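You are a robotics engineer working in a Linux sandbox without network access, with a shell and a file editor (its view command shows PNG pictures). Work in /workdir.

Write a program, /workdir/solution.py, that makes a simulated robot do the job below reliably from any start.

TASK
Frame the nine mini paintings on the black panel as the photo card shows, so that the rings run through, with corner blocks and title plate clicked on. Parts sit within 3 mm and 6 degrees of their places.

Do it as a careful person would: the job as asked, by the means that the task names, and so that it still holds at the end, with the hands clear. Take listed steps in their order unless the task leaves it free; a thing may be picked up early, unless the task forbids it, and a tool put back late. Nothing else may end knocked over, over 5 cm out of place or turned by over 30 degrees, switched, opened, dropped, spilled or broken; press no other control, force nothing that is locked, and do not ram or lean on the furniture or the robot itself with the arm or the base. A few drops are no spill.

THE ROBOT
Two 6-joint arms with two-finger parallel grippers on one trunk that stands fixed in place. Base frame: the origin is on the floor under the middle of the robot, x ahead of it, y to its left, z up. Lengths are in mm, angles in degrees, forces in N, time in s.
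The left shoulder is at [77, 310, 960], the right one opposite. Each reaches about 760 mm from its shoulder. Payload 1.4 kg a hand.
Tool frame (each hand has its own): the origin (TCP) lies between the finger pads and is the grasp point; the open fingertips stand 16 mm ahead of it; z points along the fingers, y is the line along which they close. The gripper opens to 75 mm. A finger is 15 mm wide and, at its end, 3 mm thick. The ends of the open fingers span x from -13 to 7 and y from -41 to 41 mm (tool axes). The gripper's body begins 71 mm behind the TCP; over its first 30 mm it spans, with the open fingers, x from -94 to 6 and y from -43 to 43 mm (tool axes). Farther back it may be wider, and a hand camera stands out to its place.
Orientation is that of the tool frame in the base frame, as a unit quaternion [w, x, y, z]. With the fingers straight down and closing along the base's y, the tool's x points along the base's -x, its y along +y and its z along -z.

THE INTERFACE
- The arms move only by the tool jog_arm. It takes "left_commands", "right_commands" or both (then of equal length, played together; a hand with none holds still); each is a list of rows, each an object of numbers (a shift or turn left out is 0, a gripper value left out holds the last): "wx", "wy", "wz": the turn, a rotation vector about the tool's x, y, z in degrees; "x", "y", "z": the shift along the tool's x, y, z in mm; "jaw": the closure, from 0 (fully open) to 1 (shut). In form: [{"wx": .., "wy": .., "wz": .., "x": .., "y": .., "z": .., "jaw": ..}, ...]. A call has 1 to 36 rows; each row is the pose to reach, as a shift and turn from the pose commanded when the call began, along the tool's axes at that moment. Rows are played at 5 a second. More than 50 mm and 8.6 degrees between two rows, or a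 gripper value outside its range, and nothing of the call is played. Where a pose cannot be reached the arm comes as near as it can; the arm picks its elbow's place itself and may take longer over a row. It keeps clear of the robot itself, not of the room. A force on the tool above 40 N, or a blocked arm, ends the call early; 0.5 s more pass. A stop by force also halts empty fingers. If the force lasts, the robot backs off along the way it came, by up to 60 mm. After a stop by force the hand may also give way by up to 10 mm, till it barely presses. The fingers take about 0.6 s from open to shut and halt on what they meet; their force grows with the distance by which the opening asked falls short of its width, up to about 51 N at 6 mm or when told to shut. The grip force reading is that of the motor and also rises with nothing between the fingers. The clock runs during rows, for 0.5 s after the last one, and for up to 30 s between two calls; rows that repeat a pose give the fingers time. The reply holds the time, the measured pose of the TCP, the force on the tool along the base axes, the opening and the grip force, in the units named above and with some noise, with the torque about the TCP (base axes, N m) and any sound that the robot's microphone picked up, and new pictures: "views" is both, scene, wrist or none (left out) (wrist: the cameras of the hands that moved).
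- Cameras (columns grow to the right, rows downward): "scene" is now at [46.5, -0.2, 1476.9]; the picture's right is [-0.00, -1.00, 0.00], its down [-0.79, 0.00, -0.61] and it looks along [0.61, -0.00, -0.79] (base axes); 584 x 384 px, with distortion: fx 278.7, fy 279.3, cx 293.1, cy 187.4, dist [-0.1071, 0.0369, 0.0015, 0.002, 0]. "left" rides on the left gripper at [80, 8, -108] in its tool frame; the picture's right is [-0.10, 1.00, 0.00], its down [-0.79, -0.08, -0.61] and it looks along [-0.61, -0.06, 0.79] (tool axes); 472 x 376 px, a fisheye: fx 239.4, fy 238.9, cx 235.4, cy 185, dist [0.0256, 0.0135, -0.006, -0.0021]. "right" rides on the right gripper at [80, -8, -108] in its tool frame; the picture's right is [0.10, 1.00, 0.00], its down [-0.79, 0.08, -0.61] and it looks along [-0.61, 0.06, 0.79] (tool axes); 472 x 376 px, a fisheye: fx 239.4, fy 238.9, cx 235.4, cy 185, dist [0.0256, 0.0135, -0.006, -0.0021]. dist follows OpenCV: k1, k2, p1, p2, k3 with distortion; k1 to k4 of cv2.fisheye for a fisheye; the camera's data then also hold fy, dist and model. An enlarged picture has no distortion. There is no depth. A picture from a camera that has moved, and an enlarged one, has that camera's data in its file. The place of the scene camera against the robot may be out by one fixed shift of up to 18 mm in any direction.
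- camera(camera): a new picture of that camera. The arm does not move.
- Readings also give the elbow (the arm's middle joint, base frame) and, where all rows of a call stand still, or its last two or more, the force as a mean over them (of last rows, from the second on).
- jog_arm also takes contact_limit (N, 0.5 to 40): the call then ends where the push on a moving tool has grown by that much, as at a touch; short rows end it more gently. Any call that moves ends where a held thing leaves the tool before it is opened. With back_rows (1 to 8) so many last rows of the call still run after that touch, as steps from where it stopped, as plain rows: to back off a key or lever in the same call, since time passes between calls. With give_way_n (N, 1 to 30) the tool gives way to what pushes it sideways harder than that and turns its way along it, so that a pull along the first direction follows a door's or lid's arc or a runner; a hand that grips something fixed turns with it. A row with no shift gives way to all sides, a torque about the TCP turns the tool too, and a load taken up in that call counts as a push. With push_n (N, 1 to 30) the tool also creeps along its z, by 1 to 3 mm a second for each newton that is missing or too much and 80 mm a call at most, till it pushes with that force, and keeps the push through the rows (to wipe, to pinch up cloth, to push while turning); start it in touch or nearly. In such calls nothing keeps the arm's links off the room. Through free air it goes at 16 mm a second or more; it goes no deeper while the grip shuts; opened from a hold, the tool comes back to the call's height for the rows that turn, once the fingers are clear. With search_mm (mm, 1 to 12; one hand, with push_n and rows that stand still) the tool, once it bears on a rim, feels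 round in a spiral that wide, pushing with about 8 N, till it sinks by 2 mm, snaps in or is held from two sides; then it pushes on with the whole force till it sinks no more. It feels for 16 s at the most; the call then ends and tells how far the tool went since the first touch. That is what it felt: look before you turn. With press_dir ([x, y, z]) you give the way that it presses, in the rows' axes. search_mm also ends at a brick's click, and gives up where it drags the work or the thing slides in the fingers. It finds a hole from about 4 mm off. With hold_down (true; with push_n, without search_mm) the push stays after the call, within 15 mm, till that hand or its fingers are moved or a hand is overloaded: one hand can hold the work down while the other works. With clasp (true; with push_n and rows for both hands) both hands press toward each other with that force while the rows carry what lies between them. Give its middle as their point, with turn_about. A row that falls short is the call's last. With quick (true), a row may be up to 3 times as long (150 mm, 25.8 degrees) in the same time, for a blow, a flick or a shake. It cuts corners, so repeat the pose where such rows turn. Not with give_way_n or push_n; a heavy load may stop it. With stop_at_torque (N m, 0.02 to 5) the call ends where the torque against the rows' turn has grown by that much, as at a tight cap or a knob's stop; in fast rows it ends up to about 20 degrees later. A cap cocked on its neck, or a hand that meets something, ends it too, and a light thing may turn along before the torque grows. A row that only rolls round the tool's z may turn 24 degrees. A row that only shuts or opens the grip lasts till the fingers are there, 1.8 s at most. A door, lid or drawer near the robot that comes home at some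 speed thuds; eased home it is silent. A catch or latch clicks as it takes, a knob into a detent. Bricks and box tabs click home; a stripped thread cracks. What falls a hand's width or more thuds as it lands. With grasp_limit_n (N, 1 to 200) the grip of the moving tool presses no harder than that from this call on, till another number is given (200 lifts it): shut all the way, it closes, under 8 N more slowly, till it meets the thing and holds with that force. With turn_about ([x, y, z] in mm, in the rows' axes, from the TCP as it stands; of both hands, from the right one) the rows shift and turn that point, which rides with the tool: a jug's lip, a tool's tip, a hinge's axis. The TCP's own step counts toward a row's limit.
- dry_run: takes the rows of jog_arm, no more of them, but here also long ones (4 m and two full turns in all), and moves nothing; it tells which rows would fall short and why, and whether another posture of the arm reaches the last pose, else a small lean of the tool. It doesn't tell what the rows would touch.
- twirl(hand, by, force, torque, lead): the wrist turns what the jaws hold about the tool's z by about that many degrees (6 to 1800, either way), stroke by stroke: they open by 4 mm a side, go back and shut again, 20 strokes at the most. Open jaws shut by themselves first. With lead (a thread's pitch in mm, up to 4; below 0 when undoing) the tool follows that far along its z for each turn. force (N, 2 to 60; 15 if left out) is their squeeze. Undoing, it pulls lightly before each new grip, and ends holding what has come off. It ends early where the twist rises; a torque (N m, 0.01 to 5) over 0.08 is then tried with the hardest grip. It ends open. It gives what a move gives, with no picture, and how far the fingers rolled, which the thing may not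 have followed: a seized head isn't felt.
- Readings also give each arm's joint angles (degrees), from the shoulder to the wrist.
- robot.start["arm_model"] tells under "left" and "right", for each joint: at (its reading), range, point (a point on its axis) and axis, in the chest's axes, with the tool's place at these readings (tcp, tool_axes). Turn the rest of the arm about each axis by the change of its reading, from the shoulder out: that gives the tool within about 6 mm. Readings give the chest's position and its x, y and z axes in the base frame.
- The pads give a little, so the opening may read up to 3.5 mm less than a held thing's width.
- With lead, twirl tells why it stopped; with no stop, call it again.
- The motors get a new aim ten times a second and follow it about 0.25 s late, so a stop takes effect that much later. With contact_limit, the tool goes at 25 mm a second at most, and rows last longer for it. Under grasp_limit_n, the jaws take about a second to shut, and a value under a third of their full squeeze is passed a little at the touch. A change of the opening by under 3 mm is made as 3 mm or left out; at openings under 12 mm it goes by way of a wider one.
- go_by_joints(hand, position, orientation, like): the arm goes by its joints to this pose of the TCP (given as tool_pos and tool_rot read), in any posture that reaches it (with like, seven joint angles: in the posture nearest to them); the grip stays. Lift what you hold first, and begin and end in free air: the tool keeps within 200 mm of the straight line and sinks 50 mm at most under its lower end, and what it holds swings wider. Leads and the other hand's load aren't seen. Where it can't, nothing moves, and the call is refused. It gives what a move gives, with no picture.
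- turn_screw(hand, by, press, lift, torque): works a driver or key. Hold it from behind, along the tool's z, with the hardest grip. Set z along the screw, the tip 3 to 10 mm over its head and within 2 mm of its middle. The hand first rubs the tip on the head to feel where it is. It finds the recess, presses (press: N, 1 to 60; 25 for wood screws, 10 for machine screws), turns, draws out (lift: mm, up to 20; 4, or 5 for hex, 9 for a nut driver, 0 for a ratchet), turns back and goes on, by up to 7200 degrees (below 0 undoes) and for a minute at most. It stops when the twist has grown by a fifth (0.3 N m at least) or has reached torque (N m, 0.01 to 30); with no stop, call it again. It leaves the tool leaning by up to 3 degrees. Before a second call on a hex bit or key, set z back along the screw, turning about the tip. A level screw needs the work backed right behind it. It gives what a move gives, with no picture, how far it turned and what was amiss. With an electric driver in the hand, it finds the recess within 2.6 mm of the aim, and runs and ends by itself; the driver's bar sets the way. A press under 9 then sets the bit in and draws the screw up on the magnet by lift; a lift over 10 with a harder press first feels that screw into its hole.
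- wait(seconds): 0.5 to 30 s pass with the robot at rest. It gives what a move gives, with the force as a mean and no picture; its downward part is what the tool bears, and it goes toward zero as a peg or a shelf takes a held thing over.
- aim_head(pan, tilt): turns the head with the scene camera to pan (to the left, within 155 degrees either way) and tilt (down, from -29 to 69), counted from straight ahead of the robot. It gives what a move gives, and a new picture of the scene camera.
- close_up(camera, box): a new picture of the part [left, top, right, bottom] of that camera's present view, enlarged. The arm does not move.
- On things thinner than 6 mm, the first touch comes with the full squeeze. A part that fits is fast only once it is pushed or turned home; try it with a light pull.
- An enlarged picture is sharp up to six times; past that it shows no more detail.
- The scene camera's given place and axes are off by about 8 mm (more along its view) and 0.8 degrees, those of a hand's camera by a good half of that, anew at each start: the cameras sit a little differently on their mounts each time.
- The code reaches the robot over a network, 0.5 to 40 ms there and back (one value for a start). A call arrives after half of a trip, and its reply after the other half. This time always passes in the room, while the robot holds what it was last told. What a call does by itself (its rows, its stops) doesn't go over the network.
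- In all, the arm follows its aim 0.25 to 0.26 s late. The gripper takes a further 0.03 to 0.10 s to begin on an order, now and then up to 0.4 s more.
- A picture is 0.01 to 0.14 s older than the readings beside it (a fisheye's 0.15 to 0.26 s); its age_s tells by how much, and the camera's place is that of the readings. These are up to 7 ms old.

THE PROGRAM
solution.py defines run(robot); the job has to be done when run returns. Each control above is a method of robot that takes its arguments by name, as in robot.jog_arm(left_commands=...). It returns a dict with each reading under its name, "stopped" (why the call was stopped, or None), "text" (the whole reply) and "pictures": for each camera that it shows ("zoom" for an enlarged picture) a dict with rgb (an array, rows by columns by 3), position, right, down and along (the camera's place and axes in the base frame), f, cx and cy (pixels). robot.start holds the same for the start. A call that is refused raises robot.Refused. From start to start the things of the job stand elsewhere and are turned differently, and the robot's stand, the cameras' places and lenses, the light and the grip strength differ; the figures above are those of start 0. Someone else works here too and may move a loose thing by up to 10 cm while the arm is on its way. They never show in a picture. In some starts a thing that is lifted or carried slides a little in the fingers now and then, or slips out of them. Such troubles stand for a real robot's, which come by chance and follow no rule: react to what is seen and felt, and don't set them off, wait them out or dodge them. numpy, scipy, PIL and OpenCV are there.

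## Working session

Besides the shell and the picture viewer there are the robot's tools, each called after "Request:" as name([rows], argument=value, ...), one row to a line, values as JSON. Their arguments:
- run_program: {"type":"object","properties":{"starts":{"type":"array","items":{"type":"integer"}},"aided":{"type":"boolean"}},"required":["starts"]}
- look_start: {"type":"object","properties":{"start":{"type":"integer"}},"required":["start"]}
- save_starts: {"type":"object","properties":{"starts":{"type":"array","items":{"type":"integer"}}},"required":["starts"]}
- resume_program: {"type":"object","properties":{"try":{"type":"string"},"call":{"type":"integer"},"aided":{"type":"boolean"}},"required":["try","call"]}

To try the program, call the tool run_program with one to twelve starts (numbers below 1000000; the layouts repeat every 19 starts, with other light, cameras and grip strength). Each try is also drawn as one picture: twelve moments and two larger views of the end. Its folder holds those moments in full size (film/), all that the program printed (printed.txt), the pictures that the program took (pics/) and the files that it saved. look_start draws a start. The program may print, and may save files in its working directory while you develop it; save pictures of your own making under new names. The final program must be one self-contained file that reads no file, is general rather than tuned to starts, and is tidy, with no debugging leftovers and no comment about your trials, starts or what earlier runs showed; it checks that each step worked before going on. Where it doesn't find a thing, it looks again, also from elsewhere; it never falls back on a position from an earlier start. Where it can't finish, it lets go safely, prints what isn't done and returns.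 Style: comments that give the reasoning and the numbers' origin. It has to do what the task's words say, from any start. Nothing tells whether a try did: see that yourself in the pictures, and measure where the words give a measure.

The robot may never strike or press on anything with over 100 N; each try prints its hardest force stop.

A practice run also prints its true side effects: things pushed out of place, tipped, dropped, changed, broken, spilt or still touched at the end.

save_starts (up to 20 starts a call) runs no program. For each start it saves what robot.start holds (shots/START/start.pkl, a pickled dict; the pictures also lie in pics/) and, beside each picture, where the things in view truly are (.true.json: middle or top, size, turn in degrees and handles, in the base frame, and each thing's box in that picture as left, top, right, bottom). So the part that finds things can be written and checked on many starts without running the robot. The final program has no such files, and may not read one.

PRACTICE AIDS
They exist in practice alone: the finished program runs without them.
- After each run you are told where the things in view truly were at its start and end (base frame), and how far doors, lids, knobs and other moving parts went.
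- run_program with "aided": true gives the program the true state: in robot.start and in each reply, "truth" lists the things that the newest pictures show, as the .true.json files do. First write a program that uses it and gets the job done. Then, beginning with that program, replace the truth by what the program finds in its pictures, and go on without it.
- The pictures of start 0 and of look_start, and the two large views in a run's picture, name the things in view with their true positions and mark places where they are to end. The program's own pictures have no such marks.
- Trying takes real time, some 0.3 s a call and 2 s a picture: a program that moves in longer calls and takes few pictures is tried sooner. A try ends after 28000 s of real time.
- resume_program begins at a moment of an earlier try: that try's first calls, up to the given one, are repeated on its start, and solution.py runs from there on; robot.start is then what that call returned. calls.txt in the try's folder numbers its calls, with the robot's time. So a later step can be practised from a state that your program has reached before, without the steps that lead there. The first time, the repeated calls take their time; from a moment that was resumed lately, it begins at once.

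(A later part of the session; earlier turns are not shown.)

```bash
cd /workdir && cat src/60_hands.py
```

```text
# ----------------------------------------------------------------------------
# The work of one hand. It looks before and after each step.
# ----------------------------------------------------------------------------

CRUISE = 64.0   # over the table: 17 mm above the tallest thing, and no hard fall for a part that slips
# The shut fingers with their tips at the origin, in all the ways in which they can press on it.
PRESSES = np.array([turn(z=yaw) @ turn(y=180 - lean) @ turn(x=tilt) @ shift(1, 0, -FINGER_TIP)
                    for yaw in range(0, 360, 15) for lean in range(-25, 26, 5) for tilt in (-12, 0, 12)])


class Trouble(Exception):
    """A step has not worked. The table is looked over and the work is planned anew."""


def upright(position, yaw=0.0):
    """The tool with its fingers down and its camera facing along `yaw`."""
    return shift(*position) @ turn(z=yaw) @ turn(y=180)


def fit_load(view, shape, hold, others, loyalty):
    """A held part's fit. The fingers hold its sides; along them it may have slid or swung.

    The farther it is to have gone, the better it has to fit, and by `loyalty` at the least.
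    """
    pivot = np.array([0, 0, FINGER_TIP - 6])
    moves = np.array(list(itertools.product(np.arange(-9, 9.1, 0.75), [0], np.arange(-6, 6.1, 0.75))))

    def doubt(move, swing):
        return 0.004 * ((move ** 2).sum(axis=-1) + (swing / 1.5) ** 2)

    def merit(fit):
        motion = fit.pose @ inverse(hold)
        return fit.support - doubt(transform(motion, pivot) - pivot, rotation_vector(motion)[1])

    kept = refine(shape, hold, view, [0.003] * 6, others, (3,), pivot)
    fits = [refine(shape, hold, view, [1.5, 0.4, 1.5, 0.3, 1.5, 0.3], others, (6, 3, 3), pivot)]
    for swing in range(-8, 9, 4) if kept.support < 0.8 or not loyalty else ():
        frame = turn_about((0, swing, 0), pivot) @ hold
        scores = moved_scores(view, shape, frame, moves, others, 2) - doubt(moves, swing)
        for _ in range(1 if swing else 3):
            move = moves[scores.argmax()]
            scores[np.linalg.norm(moves - move, axis=1) < 2] = -1
            fits.append(refine(shape, shift(*move) @ frame, view, [2.5, 0.4, 2.5, 0.3, 2.5, 0.3], others, (5, 3, 3), pivot, hold))
    best = max(fits, key=merit)
    return best if merit(best) > kept.support + loyalty else kept


class Hand:
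    # How far a thing may be from where it was last seen: three shifts, three turns.
    PANEL_DOUBT = np.array([0.7, 0.7, 0.05, 0.02, 0.02, 0.2])
    PART_DOUBT = np.array([3.0, 3.0, 0.5, 0.3, 0.3, 3.0])
    LEANING_DOUBT = np.array([3.0, 3.0, 2.5, 4.0, 4.0, 3.0])
    MOST_PRESSES = 4

    def __init__(self, robot, name):
        self.arm, self.side = Arm(robot, name), 1 if name == 'left' else -1
        self.bench, self.parked, self.ready = None, False, False

    # Getting about.

    def travel(self, tool, opening=None):
        arm, self.parked = self.arm, False
        points = arm.points(max(arm.opening, opening or 0))
        arm.settle()
        rows = arm.route(tool, points, self.bench.level + CRUISE if self.bench else 0)
        if self.bench:
            card, frame = self.bench.stand
            for retreat in (60, 120, 200):
                swept = transform(inverse(frame) @ shift(*arm.errors[10:13]) @ np.array(rows), points)
                gaps = card.distance(swept.reshape(-1, 3), 60.0).reshape(len(rows), -1).min(axis=1)
                if gaps.min() > min(25, gaps[0] - 3, gaps[-1] - 3):
                    break
                rows = arm.route(tool, points, self.bench.level + CRUISE, retreat)
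        self.check(arm.jog(rows, opening))

    def move(self, tool, **options):
        self.check(self.arm.move(tool, **options))

    def check(self, went_through):
        if not went_through:
            raise Trouble(self.arm.reply['stopped'])

    def park(self):
        """Beside the trunk, where the hand hides nothing from the head and is out of the other's way."""
        if not self.parked:
            self.travel(upright(self.arm.base + (70, 260 * self.side, 0), 75 * self.side))
            self.parked = True

    def above(self, tool, gap, opening=None):
        """The pose raised till the hand and its load are `gap` above all that is near them."""
        points = np.vstack([self.arm.points(opening), self.arm.points(0)])
        lack = gap - self.bench.terrain().gap(transform(tool, points), round(gap * 0.8))
        return shift(z=max(lack, 0)) @ tool

    def lower(self, tool, limit=8):
        """Goes down gently. Tells by how much it falls short. Friction can feign a touch, so it tries again."""
        for _ in range(3):
            before = self.arm.tool()
            arrived = self.arm.move(tool, step=5, contact_limit=limit)
            short = self.arm.tool()[2, 3] - tool[2, 3]
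            if arrived or short < 2 or apart(before, self.arm.tool())[0] < 1:
                break
        return short

    # Looking.

    def locate(self, view, shape, guesses, others):
        """Where a thing is, of which `guesses` hold likely poses and their doubts; None if it is not there.

        What differs from the expected is shared out between the thing's pose and the
        arm's errors, so that the hand is then right against the thing.
        """
        tool = self.arm.tool()
        tcp, lever, best = tool[:3, 3], np.eye(6), (0.0,)
        for wide in (False, True):
            for frame, doubt in guesses:
                lever[:3, 3:] = np.radians(np.cross(np.eye(3), tcp - frame[:3, 3])).T
                own = lever @ np.diag(doubt ** 2) @ lever.T
                spread = np.sqrt(self.arm.spread() ** 2 + np.diag(own))
                starts = [frame]
                if wide:
                    distance = length(frame[:3, 3] - view.camera[:3, 3])
                    angle = min(math.degrees(3 * spread[:3].max() / distance) + spread[3:5].max(), 12)
                    starts = slide_guesses(shape, frame, view, others, angle, rolls=np.array([-1.3, 0, 1.3]) * spread[5],
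                                           scales=1 + np.array([-1.5, 0, 1.5]) * spread[2] / distance)
                for start in starts:
                    fit = refine(shape, start, view, 3 * spread, others, pivot=tcp, prior=frame)
                    seen = frame @ inverse(fit.pose) @ tool
                    # A fit is the less likely the farther it strays, and the freer it was to do so.
                    score = fit.support - 0.004 * ((twist_between(tool, seen) / spread) ** 2).sum() - 0.01 * doubt[3]
                    best = max(best, (score, frame, seen, fit.covariance, own), key=lambda item: item[0])
            if best[0] > 0.68:
                break
        if best[0] < 0.42:
            return None
        _, frame, seen, covariance, own = best
        twist = -own @ self.arm.learn(seen, covariance + own)
        return shift(*twist[:3]) @ turn_about(twist[3:], tcp) @ frame

    def picture_of(self, points, border=12):
        return self.arm.close_up(transform(inverse(self.arm.tool()), points), border)

    def find_part(self, part):
        """Finds a loose part. Tells whether it is the way round that the plan took it to be."""
        bench = self.bench
        view = self.arm.view(self.picture_of(transform(part.pose, part.shape.corners), 30))
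        ground, guesses = bench.terrain(part), []
        for frame in [ground.rest(part.kind, part.pose, margin) for margin in (0, -3, 3)]:
            if all(max(apart(frame, other)) > 0.5 for other, _ in guesses):
                flat = min(abs(frame[2, 2] - lying[2, 2]) for lying in part.kind.lyings) < 1e-4
                guesses.append((frame, self.PART_DOUBT if flat else self.LEANING_DOUBT))
        if np.ptp(ground.at(transform(part.pose, part.kind.skin), 3)) > 0.5:
            guesses.append((part.pose, self.LEANING_DOUBT))
        found = self.locate(view, part.shape, guesses, bench.things(part))
        if found is None:
            bench.misses.append((part.kind, part.middle()))
            part.unseen = False
            raise Trouble(f'the {part} is not where it was')
        part.pose = found
        return bench.identify(view, part)

    def find_panel(self, picture, *left_out):
        bench = self.bench
        others = [(part.shape, part.pose) for part in bench.loose() + list(left_out)] + bench.fixtures()[1:]
        found = self.locate(self.arm.view(picture, load=True), bench.assembly(*left_out),
                            [(bench.panel, self.PANEL_DOUBT)], others)
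        if found is None:
            raise Trouble('the panel is not where it was')
        bench.move_panel(found)

    def find_load(self, picture, known=True):
        """How the part sits in the fingers.

        Once that is known, only a clearly better fit changes it: the edges of the
        things behind the part would otherwise draw it away bit by bit.
        """
        arm, part = self.arm, self.arm.load
        others = [(shape, inverse(arm.tool()) @ frame) for shape, frame in self.bench.things()]
        fit = fit_load(View(picture, arm.mount, arm.screens()), part.shape, arm.hold, others, 0.08 * known)
        if fit.support < 0.3:
            raise Trouble(f'the {part} is not seen in the fingers')
        arm.hold = fit.pose

    def get_bearings(self):
        """Finds the camera's place on the hand, and the arm's errors from two views of the panel."""
        arm, middle = self.arm, self.bench.panel[:3, 3]
        fits = []
        for yaw in (20, 45, 0):  # facing outward, the black fingers are seen against something light
            self.travel(upright((370, arm.base[1] + 30 * self.side, self.bench.level + 160), yaw * self.side), FULL_OPENING)
            fits.append(arm.find_fingers())
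            if fits[-1].support > 0.8:
                break
        arm.mount = inverse(max(fits, key=lambda fit: fit.support).pose) @ arm.mount
        for bearing, height in ((55, 135), (5, 100)):
            yaw = heading(middle - arm.base) - self.side * (bearing - 35)
            place = middle + rotation((0, 0, yaw)) @ (-150, 0, height)
            place -= unit((place - arm.base) * (1, 1, 0)) * max(0, length((place - arm.base)[:2]) - 440)
            self.travel(upright(place, heading(middle - place)))
            self.find_panel(self.picture_of(transform(self.bench.panel, PANEL.solids[0].corners), 25))
        self.ready = True

    def survey(self, target):
        """The table round a target from 380 mm away, in the upper half of the picture, where the fingers are not."""
        arm, bench = self.arm, self.bench
        tools = np.array([shift(*target) @ turn(z=heading(target - arm.base) + yaw) @ turn(y=180 - lean)
                          @ shift(40, 0, -275) for yaw in (-30, 0, 30) for lean in range(0, 41, 10)])
        self.travel(tools[strain(arm, tools).argmin()], FULL_OPENING)
        picture = stitched([arm.close_up(transform(arm.mount, rectangle(80, 80, 100, (x, -45))), 0) for x in (-38, 38)])
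        known = [solid.moved(shift(*-target) @ frame, solid.weight) for shape, frame in bench.things()
                 if shape is not bench.stand[0] for solid in shape.solids]
        self.locate(arm.view(picture), Shape(*known), [(shift(*target), self.PANEL_DOUBT)], ())
        return Survey(arm.view(picture), bench.bare_places())

    # Taking and letting go.

    def approach(self, place, opening, look):
        """Brings the fingers down to the pose that place() gives, unless a look on the way says no."""
        self.travel(self.above(place(), 18, opening), opening)
        if not look():
            return False
        for _ in range(4):
            self.move(self.above(place(), 5, opening), step=12)
            if not look():
                return False
            miss = twist_between(self.arm.tool(), place())
            if length(miss[:2]) < 2 and length(miss[3:]) < 2:
                break
        if length(miss[:2]) > 5 or length(miss[3:]) > 6:
            raise Trouble('the hand does not get to its place')
        for _ in range(3):  # the joints' friction leaves the hand up to 4 mm too high or too low
            short = self.lower(place())
            if abs(short) < 1.5:
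                break
        if short > 3.5:
            self.arm.move(shift(z=25) @ self.arm.tool(), step=8)
            raise Trouble('the fingers came down on something')
        return True

    def shut(self, width, squeeze):
        """The pads give, so the opening may read up to 3.5 mm under the width."""
        self.arm.grip(0, 3, grasp_limit_n=squeeze)
        if not -4 < self.arm.opening - width < 2.5:
            self.release()
            raise Trouble('the fingers did not close on the part')

    def look_for_holes(self, rail, tool):
        """A rail on its side shows which side its holes are on only to a camera that faces it."""
        tools = np.array([shift(z=45) @ turn_about((0, 0, yaw), tool[:3, 3]) @ tool for yaw in (-90, -70, -50, 50, 70, 90)])
        self.travel(self.above(tools[(strain(self.arm, tools) + (0, 1, 3, 3, 1, 0)).argmin()], 30, 60), 60)
        return self.find_part(rail)

    def pick(self, part, grasp):
        """Takes a part up. Tells whether it did: one that is not the way round it seemed needs a new plan."""
        arm, ground = self.arm, self.bench.terrain(part)
        spare = next((spare for spare in (24, 18, 13, 9) if clear_of(ground, part.pose @ grasp.frame, grasp.width + spare, 3)), 7)
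        opening = min(grasp.width + spare, FULL_OPENING)

        def place():
            tool = part.pose @ grasp.frame
            return shift(z=np.clip(1 - ground.gap(transform(tool, hand_points(round(opening))[0])), 0, 3)) @ tool

        if part.kind is RAIL and abs(part.pose[2, 2]) < 0.7 and not self.look_for_holes(part, place()):
            return False
        if not self.approach(place, opening, lambda: self.find_part(part)):
            return False
        self.shut(grasp.width, part.kind.squeeze)
        # The closing fingers square the part to themselves and centre it.
        hold = inverse(arm.tool()) @ part.pose
        hold = turn_about(turn_onto(hold[:3, :3] @ grasp.frame[:3, 1], Y_AXIS), Z_AXIS * FINGER_TIP) @ hold
        arm.load, arm.hold = part, shift(y=-transform(hold, grasp.frame[:3, 3])[1]) @ hold
        part.grip, part.looks = (arm, grasp), 0
        if self.bench.on_panel(part):
            self.try_pull(part)
        self.move(self.above(arm.tool(), 18), step=12)
        self.find_load(arm.close_up(transform(arm.hold, part.shape.corners), 20), known=False)
        return True

    def try_pull(self, part):
        """Tries a gripped part with a light pull. If it is fast, the panel rises with it and is set down again."""
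        arm, bench, start = self.arm, self.bench, self.arm.tool()
        self.move(shift(z=15) @ start, step=5)
        view = arm.view(self.picture_of_seat(part.kind, part.pose, arm.tool() @ arm.hold), load=True)
        stayed, risen = (refine(bench.assembly(), frame, view, [2, 2, 2, 1.5, 1.5, 1], pivot=part.middle()).support
                         for frame in (bench.panel, arm.tool() @ inverse(start) @ bench.panel))
        # At rest, a part and the joints' friction read as under 2 N; the panel adds up to 5 N.
        if arm.force[2] < -3.3 or risen > max(stayed, 0.45):
            self.lower(start)
            self.release()
            bench.fasten(part)
            raise Trouble(f'the {part} is fast on the panel after all')

    def check_load(self):
        """Strikes a part that has slipped out of the fingers off the list, to be looked for anew."""
        part = self.arm.load
        if part and self.arm.grip(None) is not None and self.arm.opening < part.grip[1].width - 6:
            self.bench.parts.remove(part)
            self.arm.load = None

    def release(self, away=Z_AXIS):
        """Opens by 3.5 mm a side, which is clear of the neighbours, and draws the fingers off."""
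        arm = self.arm
        if arm.load:
            arm.load.pose, arm.load.grip, arm.load = arm.tool() @ arm.hold, None, None
        arm.grip(min(arm.opening + 7, FULL_OPENING), 3)
        arm.move(shift(*22 * away) @ arm.tool(), step=8)

    def set_down(self, goal, rest):
        arm, part = self.arm, self.arm.load
        self.travel(self.above(goal @ inverse(arm.hold), 12))
        with contextlib.suppress(Trouble):  # the touch tells enough where the picture does not
            self.find_load(arm.close_up(transform(arm.hold, part.shape.corners), 20))
        if self.lower(shift(z=-3) @ goal @ inverse(arm.hold)) > 9:
            raise Trouble(f'something lies where the {part} was to go')
        self.release(-arm.tool()[:3, 2] if apart(goal, rest)[1] > 1 else Z_AXIS)
        part.pose = rest

    # Seating.

    def picture_of_seat(self, kind, seat, frame):
        """A picture of a part at `frame`, with 35 mm of the panel round its seat."""
        around = rectangle(kind.size[0] + 70, kind.size[1] + 70, 0)
        return self.picture_of(np.vstack([transform(seat, around), transform(frame, kind.shape.corners)]))

    def look_at_seat(self, goal):
        """Where the held part's holes are against its seat, from one picture of both."""
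        arm, kind = self.arm, self.arm.load.kind
        picture = self.picture_of_seat(kind, self.bench.panel @ goal, arm.tool() @ arm.hold)
        self.find_load(picture)
        self.find_panel(picture)
        return transform(inverse(self.bench.panel @ goal) @ arm.tool() @ arm.hold, ENTRIES[kind])

    def aim(self, goal, offset):
        """The tool pose that puts the held part at this offset from its seat."""
        return self.bench.panel @ goal @ shift(*offset) @ inverse(self.arm.hold)

    def line_up(self, goal, offset):
        """Brings the held part 3 mm over its pegs, whose chamfers take up about 1.5 mm of error."""
        kind = self.arm.load.kind
        for _ in range(5):
            self.move(self.aim(goal, offset + (kind.entry + 3) * Z_AXIS), step=12)
            miss = self.look_at_seat(goal) - ENTRIES[kind] - offset
            error = np.linalg.norm(miss[:, :2], axis=1).max()
            if error < 1.1 and np.ptp(miss[:, 2]) < 1.5:
                break
        if error > 3.5:
            raise Trouble(f'the {self.arm.load} cannot be brought over its seat')

    def next_offset(self, goal, misses):
        """Where to try next, after the part has stood on its pegs at these offsets.

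        There its height is known. If it was seen at another, it is likely to be off along
        the line of sight, which is also the way in which one picture is least sure.
        """
        eye = (inverse(self.bench.panel @ goal) @ self.arm.tool() @ self.arm.mount)[:3, 3]
        likely = eye / length(eye) * np.clip(np.mean(misses, axis=0)[2] - self.arm.load.kind.entry, -3, 3)
        steps = np.array(list(itertools.product(np.arange(-5, 5.1, 0.5), np.arange(-5, 5.1, 0.5), [0])))
        tried = np.linalg.norm((likely + steps[:, None] - misses)[..., :2], axis=2).min(axis=1) < 1.8
        costs = np.linalg.norm(steps, axis=1) + 0.7 * np.abs(steps @ unit(np.cross(Z_AXIS, eye))) + 100 * tried
        return likely + steps[costs.argmin()]

    def seat(self, seat, goal):
        arm, part, kind = self.arm, self.arm.load, self.arm.load.kind
        # A corner block has only half a millimetre between the rails' ends: it comes in from outside.
        outward = 4 * np.sign(goal[:3, 3]) @ goal[:3, :3] * (kind is CORNER)
        snaps, offset, misses, drop = arm.snaps, np.zeros(3), [], -1.0
        self.travel(self.above(self.aim(goal, outward), 18))
        self.look_at_seat(goal)
        if kind is CORNER:
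            self.move(self.aim(goal, outward + (kind.entry + 5) * Z_AXIS), step=8)
            self.look_at_seat(goal)
            # The fingertips come down on the rails first, and the block falls the rest of the way.
            drop = max(0.0, -self.bench.terrain().gap(transform(self.aim(goal, offset), hand_points(34)[0])))
            if drop > kind.entry - 4:
                raise Trouble(f'the {part} is held too deep to get onto its peg')
        while True:
            self.line_up(goal, offset)
            self.lower(self.aim(goal, offset + drop * Z_AXIS))
            holes = self.look_at_seat(goal) - ENTRIES[kind]
            # A gentle descent ends about 2 mm short. The limit is halfway from there to the pegs' tops.
            if arm.snaps > snaps or holes[:, 2].max() - offset[2] < (drop + 2.5 + kind.entry) / 2:
                break
            misses.append(holes.mean(axis=0))
            offset = self.next_offset(goal, misses)
            self.move(shift(z=12) @ arm.tool(), step=4)
            if len(misses) == 5:
                raise Trouble(f'the {part} does not go onto its seat')
        self.release()
        part.seat, part.pose, part.clicked = seat, self.bench.panel @ goal, arm.snaps > snaps
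        self.confirm(part)

    def confirm(self, part):
        """Makes sure of a seated part under the hand. One that does not sit right counts as loose again."""
        part.looks += 1
        if not part.clicked and self.sits(part) and part.kind.clicks:
            self.press(part)
            # What gives no click stands on the tips of its pegs, which hardly shows from above.
            if not part.clicked and part.presses < self.MOST_PRESSES:
                print(f'No click from the {part}: it is seated anew.')
                part.seat, part.pose = None, shift(z=part.kind.entry) @ part.pose
                self.arm.note_failure()
        part.home = part.seat is not None

    def sits(self, part):
        """Whether a part is down on its seat, and the right way round."""
        bench, kind = self.bench, part.kind
        picture = self.picture_of_seat(kind, part.pose, part.pose)
        self.find_panel(picture, part)
        seat, view = part.pose, self.arm.view(picture)
        fits = [refine(kind.shape, shift(z=height) @ seat, view, [1.5, 1.5, 5, 2, 2, 2], bench.things(part), (5, 3, 3), prior=seat)
                for height in (0, kind.entry / 2, kind.entry)]
        fit = max(fits, key=lambda fit: fit.support + 0.05 * (fit is fits[0]))
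        if fit.support < 0.35:
            bench.parts.remove(part)
            raise Trouble(f'the {part} is not on its seat')
        holes = transform(inverse(seat) @ fit.pose, ENTRIES[kind]) - ENTRIES[kind]
        # A press would tip over a part that is not on its pegs, so before one the fit has to be good.
        doubtful = kind.clicks and fit.support < 0.48
        # The limit is halfway up the pegs, from the 1 mm that a click takes.
        if doubtful or holes[:, 2].max() > (1 + kind.entry) / 2 or np.abs(holes[:, :2]).max() > 3:
            part.seat, part.pose = None, fit.pose
        elif not bench.identify(view, part):
            part.seat = None
        return part.seat is not None

    def press(self, part):
        """Presses a part home with the shut fingertips till it clicks.

        The wrist gives way by some 5 degrees for each N m, so the tips are set as
        nearly under it as the arm's reach allows.
        """
        arm, snaps = self.arm, self.arm.snaps

        def tools(height):
            return shift(*transform(part.pose, 2 * part.kind.middle) + height * Z_AXIS) @ PRESSES

        posture, tips = Posture(arm.base, tools(0)), tools(0)[:, :3] @ (0, 0, FINGER_TIP, 1)
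        levers = (np.linalg.norm((tips - posture.wrist)[:, :2], axis=1)
                  + np.abs(np.linalg.norm((tips - arm.base)[:, :2], axis=1) - SHOULDER_OFFSET - posture.radius))
        costs = strain(arm, tools(0)) + levers / 30 + angles_to(tools(0), arm.tool()) / 120
        best = (costs + 100 * ~clear_of(self.bench.terrain(), tools(5), 0, 3)).argmin()
        self.travel(tools(16)[best], 0)
        self.find_panel(self.picture_of_seat(part.kind, part.pose, part.pose))
        self.move(tools(7)[best], step=5)
        arm.push_down(30 if part.presses else 28, 10)  # push fits are said to take up to about 25 N
        arm.move(shift(z=28) @ arm.tool(), step=7)
        part.clicked, part.presses = arm.snaps > snaps, part.presses + 1

    # Moving things along the table.

    def nudge(self, part, grasp, rest, stroke, press):
        arm = self.arm
        if self.approach(lambda: part.pose @ grasp.frame, 0, lambda: self.find_part(part)):
            start = shift(z=-press) @ arm.command
            went = arm.jog(arm.line(arm.command, start, 5) + arm.line(start, shift(*stroke) @ start, 6))
            arm.jog(arm.line(arm.command, shift(z=30) @ arm.reading, 8))
            part.pose = rest
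            self.check(went)

    def slide_panel(self, station, frame, grasp):
        """Draws the panel along by the pad at `frame`."""
        arm, bench = self.arm, self.bench

        def look():
            self.find_panel(self.picture_of(transform(bench.panel @ frame, rectangle(150, 150, 0))))
            return True

        self.approach(lambda: bench.panel @ frame @ grasp.frame, grasp.width + 12, look)
        self.shut(grasp.width, 40)
        hold = inverse(arm.tool()) @ bench.panel
        end = arm.as_read(station @ inverse(hold))
        try:
            # The panel takes about 9 N, under which the soft wrist trails by 45 mm and 10
            # degrees. So the command is moved on by what is missing, and up or down so as not to press.
            for target in arm.line(arm.reading, end, 15) + [end] * 4:
                missing = twist_between(arm.reading, target)
                missing[2] = np.clip(arm.force[2] / 4, -3, 3)
                if length(missing[:2]) > 3:
                    self.check(arm.jog(arm.line(arm.command, nudged(arm.command, missing), 6)))
                if apart(arm.command, arm.reading)[0] > 90:
                    raise Trouble('the panel does not slide')
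        finally:
            arm.jog(arm.line(arm.command, arm.reading, 10))
            moved = arm.tool() @ hold
            bench.move_panel(shift(*moved[:2, 3], bench.panel[2, 3]) @ turn(z=heading(moved[:3, 0])))
            self.release()
```

```bash
cd /workdir && cat src/70_job.py src/15_models.py
```

```text
# ----------------------------------------------------------------------------
# The job.
# ----------------------------------------------------------------------------

class Job:
    MOST_STEPS = 75         # the 18 parts take up to 30; the rest is for what goes wrong
    MOST_SLIDES = 6
    MOST_SEARCHES = 5
    # Where the hands look for what the head does not see: mm from the table's edge and from the robot's middle.
    SEARCHED = [(depth, side * width) for side in (1, -1) for depth, width in ((130, 450), (400, 450), (400, 150), (130, 150))]

    def __init__(self, robot):
        self.robot, self.head = robot, Head(robot)
        self.hands = [Hand(robot, name) for name in ('left', 'right')]
        self.arms = [hand.arm for hand in self.hands]
        self.bench, self.active = None, self.hands[0]
        self.stale = False      # things may have moved since the head last looked
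        self.returning = False  # the panel is to go back to where it lay
        self.slides = self.searches = 0
        self.lost = 0           # how many parts the last search has left missing

    def hand_of(self, arm):
        """That arm's hand, with the other out of its way."""
        self.park(arm)
        self.active = self.hands[self.arms.index(arm)]
        return self.active

    def park(self, but=None):
        for hand in self.hands:
            if hand.arm is not but and not hand.parked:
                self.active = hand
                hand.park()

    def put_away(self, hand):
        """Sets down what a hand still holds: it is not to be carried off the table."""
        hand.check_load()
        part = hand.arm.load
        if part:
            step = Planner(self.bench, self.arms, self.station()[1]).staged(part)
            self.hand_of(hand.arm).set_down(*((step.goal, step.rest) if step.arm else (part.pose, part.pose)))

    def look_over(self, least):
        self.put_away(self.active)
        self.park()
        self.bench.review(self.head.survey(self.bench.level), least)
        self.stale, self.lost = False, min(self.lost, self.bench.missing())

    def search(self):
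        """Glare or the card can hide a part from the head, but hardly from the hands' cameras as well."""
        bench = self.bench
        self.searches += 1
        for depth, y in self.SEARCHED:
            if bench.missing():
                target = transform(bench.edge, (depth, y - bench.edge[1, 3], 0))
                for part in bench.find_parts(self.hand_of(self.arms[y < 0]).survey(target)):
                    part.unseen = True
        self.lost = bench.missing()

    def carry_out(self, step):
        hand, part = self.hand_of(step.arm), step.part
        if step.push:
            self.stale = True
            hand.nudge(part, step.grasp, step.rest, *step.push)
        elif hand.pick(part, step.grasp):
            if step.seat is None:
                hand.set_down(step.goal, step.rest)
                self.stale = apart(step.goal, step.rest)[1] > 1  # where it has tipped to is not sure
            else:
                hand.seat(step.seat, step.goal)

    def revisit(self, part):
        """Takes a hand to a seated part that is in doubt."""
        costs, _, frame = min(Planner(self.bench, self.arms).seating(part.kind, part.seat), key=lambda way: way[0].min())
        part.home = costs.min() == np.inf
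        if not part.home:
            arm, index = np.unravel_index(costs.argmin(), costs.shape)
            hand, grasp = self.hand_of(self.arms[arm]), GRASPS[part.kind][index]
            hand.travel(hand.above(self.bench.panel @ frame @ grasp.frame, 14, grasp.width + 15), grasp.width + 15)
            hand.confirm(part)

    def slide_panel(self, station):
        """By the pad nearest to a line through the panel's middle, so that it does not swing."""
        bench, terrain = self.bench, self.bench.terrain()
        way, best = unit((station - bench.panel)[:3, 3]), (np.inf,)
        self.slides, self.stale = self.slides + 1, True
        grasps = [Grasp(turn(z=yaw) @ pinch(-3, 4, -6.5, lean), 41.4, lean) for yaw in range(0, 360, 90) for lean in LEANS]
        for pad, seat in enumerate(PAINTING.seats):  # a painting on a pad leaves the fingers no room
            lever = transform(bench.panel, seat[:3, 3] + (0, 16, 0)) - bench.panel[:3, 3]
            costs = (grasp_costs(self.arms, terrain, bench.panel @ seat, grasps)
                     + [strain(arm, station @ seat @ np.array([grasp.frame for grasp in grasps])) for arm in self.arms]
                     + abs(np.cross(lever, way)[2]) / 15 - (lever @ way) / 100)
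            arm, index = np.unravel_index(costs.argmin(), costs.shape)
            best = min(best, (costs.min(), self.arms[arm], pad, grasps[index]), key=lambda item: item[0])
        if best[0] < np.inf:
            _, arm, pad, grasp = best
            if bench.origin is None:
                bench.origin, bench.handle = bench.panel, pad
            self.hand_of(arm).slide_panel(station, PAINTING.seats[pad], grasp)

    def station(self):
        """Where the panel has yet to go, and the room that it sweeps on the way there."""
        place = self.bench.own_place() if self.returning else self.bench.work_place()
        return (None, None) if place is None or self.slides >= self.MOST_SLIDES else (place, self.bench.sweep(place))

    def advance(self):
        """Does the next thing that needs doing. Tells whether there was one."""
        bench = self.bench
        for hand in self.hands:
            if not hand.ready:
                self.hand_of(hand.arm).get_bearings()
                return True
        if bench.missing() > self.lost and self.searches < self.MOST_SEARCHES:
            self.search()
            return True
        station, sweep = self.station()
        planner = Planner(bench, self.arms, sweep)

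        def seats_on_the_way(part):  # the pads stay bare till the panel has been slid by one of them
            return [] if sweep and part.kind is PAINTING else bench.open_seats(part)

        def clearing(parts):
            return planner.next_step(parts, seats_on_the_way, aside=True) or planner.next_nudge(parts)

        step = clearing(bench.strays())
        for part in bench.parts:
            if not step and part.seat is not None and not part.home:
                self.revisit(part)
                return True
        if sweep and not step:
            # Once the panel is drawn in, its near rim is by the table's edge, where a part that
            # slips would fall to the floor. So that rim is filled first.
            step = planner.next_step(bench.loose(), bench.near_seats, limit=3 * REGRIP)
            in_the_way = [part for part in bench.loose() if not bench.on_panel(part)
                          and sweep.distance(transform(part.pose, part.kind.skin)).min() < 2]
            if not step and not in_the_way:
                self.slide_panel(station)
                return True
            step = step or clearing(in_the_way)
        wanted = [part for part in bench.loose() if bench.open_seats(part)]
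        step = step or planner.next_step(wanted, bench.open_seats) or planner.next_nudge(wanted)
        if step:
            self.carry_out(step)
        return bool(step)

    def undone(self):
        notes = []
        for kind in KINDS:
            home = [part for part in self.bench.parts if part.kind is kind and part.home]
            if len(home) < len(kind.seats):
                notes.append(f'{len(kind.seats) - len(home)} x {kind.name} not in place')
            notes += [f'no click heard from a {part}' for part in home if kind.clicks and not part.clicked]
            notes += [f'the {part} is fast the wrong way round' for part in home
                      if kind.same == 360 and apart(part.pose, self.bench.panel @ kind.seats[part.seat])[1] > 90]
        return notes + ['the panel is not back in its place'] * (self.bench.displacement() > 50)

    def work(self):
        """Works till a fresh look from the head shows nothing more to do."""
        idle, long_shots, self.slides = 0, 3, 0
        for _ in range(self.MOST_STEPS):
            try:
                if idle == 2 and long_shots:  # all else is done, so a faint fit is worth a look and a new search
                    long_shots, self.lost = long_shots - 1, 0
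                    self.look_over(Bench.POSSIBLE)
                elif self.stale or idle:
                    self.look_over(Bench.LIKELY)
                idle = 0 if self.advance() else idle + 1
            except (Trouble, self.robot.Refused) as trouble:
                print(f'Looking again: {trouble}')
                self.active.arm.note_failure()
                self.stale, idle = True, 0
            if idle > 2 or (idle > 1 and not self.bench.missing()):
                break

    def assemble(self):
        """The panel is drawn within reach, filled but for one pad, and pushed back by that pad."""
        bench = self.bench
        self.work()
        if bench.handle is not None:
            bench.handle, self.returning = None, len(bench.loose()) + bench.missing() == 1
            self.work()
        if self.returning and bench.loose():  # it is better out of its place than unfinished
            self.returning = False
            self.work()

    def clear_hands(self):
        """Puts back what is still held, and parks."""
        for hand in self.hands:
            try:
                self.put_away(hand)
            except (Trouble, self.robot.Refused):
                hand.release()
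            with contextlib.suppress(Trouble, self.robot.Refused):
                hand.park()

    def run(self):
        self.clear_hands()
        self.bench = self.head.first_look()
        if self.bench is None:
            print('Not done: the panel or the photo card is nowhere to be seen.')
            return
        for hand in self.hands:
            hand.bench = self.bench
        try:
            self.assemble()
        finally:
            self.clear_hands()
        print('Not done: ' + '; '.join(self.undone()) if self.undone() else 'Done: all parts are in place.')


def run(robot):
    Job(robot).run()
# ----------------------------------------------------------------------------
# The kit's dimensions, measured on close-ups. A part's origin is the middle of
# its underside; the panel's is on its face under the middle pad, with x to the
# right and y to the top of the picture as the card shows it.
# ----------------------------------------------------------------------------

PANEL_THICKNESS = 11.6
BOARD_THICKNESS = 9.0
PITCH = 64.0            # between the pads
PLINTH_TOP = 7.5        # a painting rests here
BOSS_TOP = 16.4
FRAME_LINE = 111.0      # from the middle to the rails and corner blocks
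RAIL_PEGS = 60.0
PEG_TOP = 11.6
PLATE_LINE = -145.0
PLATE_PEGS = 25.0
PLATE_PEG_TOP = 7.0
CELLS = [(column, row) for row in (1, 0, -1) for column in (-1, 0, 1)]


def peg(centre, diameter, top):
    return Solid([circle(diameter, 0, centre), circle(diameter, top - 1.2, centre),
                  circle(diameter - 2.4, top, centre)], creases=0)


def panel_shape():
    solids = [block(256, 288, -PANEL_THICKNESS, 0, (0, -16), rounding=0.8)]
    for cell in CELLS:
        centre = np.array(cell) * PITCH
        solids.append(block(41.4, 41.4, 0, PLINTH_TOP, centre))
        solids.append(Solid([rectangle(32.8, 32.8, PLINTH_TOP, centre), rectangle(32.8, 32.8, 14, centre),
                             rectangle(29, 29, BOSS_TOP, centre)], creases=0.3))
    for a, b in itertools.product((-1, 1), repeat=2):
        for x, y in ((FRAME_LINE, FRAME_LINE), (RAIL_PEGS, FRAME_LINE), (FRAME_LINE, RAIL_PEGS)):
            solids.append(peg((a * x, b * y), 7.5, PEG_TOP))
    solids += [peg((a * PLATE_PEGS, PLATE_LINE), 5.5, PLATE_PEG_TOP) for a in (-1, 1)]
    return Shape(*solids)


PANEL = panel_shape()
BOARD = Shape(block(260, 300, 0, BOARD_THICKNESS))


class Kind:
    """A kind of part.

    `same` is the turn about its upright axis after which it fits its seat again;
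    `entry` how high the boss or peg stands over that seat. `lyings` are the other
    ways in which it can lie; `drops` the ways to let go of it and how it then lies.
    """

    def __init__(self, name, shape, seats, same, entry, squeeze, clicks=False, lyings=(), drops=()):
        self.name, self.shape, self.seats, self.same = name, shape, seats, same
        self.entry, self.squeeze, self.clicks = entry, squeeze, clicks
        self.size = np.ptp(shape.corners, axis=0)
        self.middle = np.array([0, 0, self.size[2] / 2])
        self.skin = shape.skin(4.0)
        self.lyings = [turn(x=angle) for angle in (0, *lyings)]
        self.drops = [(turn(x=held), turn(x=rest)) for held, rest in ((0, 0), *drops)]


PAINTING = Kind('painting', Shape(block(50, 50, 0, 16, rounding=1.5, creases=0.4)),
                [shift(PITCH * column, PITCH * row, PLINTH_TOP) for column, row in CELLS],
                same=360, entry=BOSS_TOP - PLINTH_TOP, squeeze=25)
# A rail, 20 wide and 26 high, falls back on its foot from a lean of under atan(20 / 26) = 38 degrees.
RAIL = Kind('rail', Shape(block(195, 20, 0, 26, rounding=0.8), lengthwise=0.3),
            [turn(z=90 * k) @ shift(y=FRAME_LINE) for k in range(4)],
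            same=180, entry=PEG_TOP, squeeze=40, lyings=[90], drops=[(29, 0), (90, 90), (130, 90)])
# On its side a corner block rests on the edges of its cap and of its stem, 8 degrees off level.
CORNER = Kind('corner block', Shape(block(26, 26, 0, 27, seams=(1,)),
                                    block(34, 34, 26.5, 35, rounding=2.0, creases=0.2), plain=True),
              [turn(z=90 * k) @ shift(FRAME_LINE, FRAME_LINE) for k in range(4)],
              same=90, entry=PEG_TOP, squeeze=30, clicks=True, lyings=[82, 180], drops=[(82, 82)])
# The title plate is a slab of brass on a dark base. Its label and its gleams make edges 2 mm
# inside its outline, so only that outline counts. The outermost 0.3 mm of its round rim look dark.
PLATE = Kind('title plate',
             Shape(block(80, 22, 0, 7.5, weight=0), block(79.4, 21.4, 7.5, 11.8, rounding=0.4, creases=0),
                   lengthwise=0.6, yellow=True),
             [shift(y=PLATE_LINE)], same=360, entry=PLATE_PEG_TOP, squeeze=30, clicks=True)
KINDS = (PAINTING, PLATE, CORNER, RAIL)

HOLES = Shape(*(Solid([circle(9, z, (x, 0)) for z in (-0.1, 0.1)], creases=0) for x in (-RAIL_PEGS, RAIL_PEGS)))
# The points of a part that have to meet the pegs or the boss.
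ENTRIES = {PAINTING: rectangle(33, 33, 0), RAIL: np.outer((-RAIL_PEGS, RAIL_PEGS), X_AXIS),
           CORNER: rectangle(20, 20, 0), PLATE: np.outer((-PLATE_PEGS, PLATE_PEGS), X_AXIS)}


class Part:
    """One part, and what is known of it."""

    def __init__(self, kind, frame, cell=None):
        self.kind, self.shape, self.pose = kind, kind.shape, frame
        self.cell = cell        # a painting's place on the card
        self.grip = None        # the arm and the grasp, while it is held
        self.seat = None        # the seat that it is on
        self.home = False       # a hand's camera has seen it sit right there
        self.clicked = False
        self.presses = 0        # how often it has been pressed for a click
        self.looks = 0          # how often a hand has looked at it on its seat
        self.unseen = False     # only a hand's camera has been able to find it

    def middle(self):
        return transform(self.pose, self.kind.middle)

    def __str__(self):
        return self.kind.name if self.cell is None else f'{self.kind.name} {self.cell + 1}'


# ----------------------------------------------------------------------------
# The gripper in its tool frame, from its data sheet and from pictures of it.
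# ----------------------------------------------------------------------------

FULL_OPENING = 75.0
FINGER_TIP = 16.0
FINGER_FRONT = 5.5      # the fingers' straight edge, which faces the camera
# Sections of a finger: z, its back edge in x, its thickness.
FINGER = [(-66, -100, 34), (-44, -54, 21), (-28, -37, 14.1), (-12.2, -28, 7.5), (FINGER_TIP, -7.5, 2.9)]


def slab(x0, x1, y0, y1, z):
    return rectangle(x1 - x0, abs(y1 - y0), z, ((x0 + x1) / 2, (y0 + y1) / 2))


def finger_solids(opening):
    solids = []
    for side in (-1, 1):
        rings = [slab(back, FINGER_FRONT, side * opening / 2, side * (opening / 2 + thick), z)
                 for z, back, thick in FINGER]
        solids += [Solid(rings[0:2], weight=0), Solid(rings[1:3], weight=0),
                   Solid(rings[2:4], creases=0, seams=(0, 1)), Solid(rings[3:5], creases=0, seams=(0,))]
    return solids


def gripper_shape(opening):
    """The fingers and the carriage behind them: what a hand's camera sees of it."""
    return Shape(*finger_solids(opening), block(114, max(opening + 76, 100), -104, -66, (-45, 0), weight=0))


def gripper_points(opening):
    """Points on the gripper, its camera and the wrist, dense at the fingertips."""
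    heights, backs, thicks = np.array(FINGER).T
    points = []
    for z in (16, 12, 8, 3, -3, -10, -18, -28, -40, -53, -66):
        back, thick = np.interp(z, heights, backs), np.interp(z, heights, thicks) + 1
        for x in np.linspace(back, FINGER_FRONT + 1, 4 if z > 0 else 6):
            points += [(x, side * (opening / 2 + y), z) for side in (-1, 1) for y in (0, thick)]
    half = max(opening / 2 + 38, 46)
    points += itertools.product(np.linspace(-102, 10, 6), np.linspace(-half, half, 7), (-68, -100))
    for z, radius in ((-135, 32), (-170, 34), (-205, 45), (-245, 45)):
        points += list(circle(2 * radius, z, (-44.5, 0), 8))
    # The camera is a 28 mm cube behind its lens, leaning by 38 degrees, on a stalk.
    cube = np.array(list(itertools.product((-14, 0, 14), (-22, 0, 22), (-14, 14))))
    points += list(transform(shift(90, 0, -122) @ turn(y=-38), cube))
    points += [(x, 0, -122) for x in (10, 35, 60)]
    return np.array(points, float)
```

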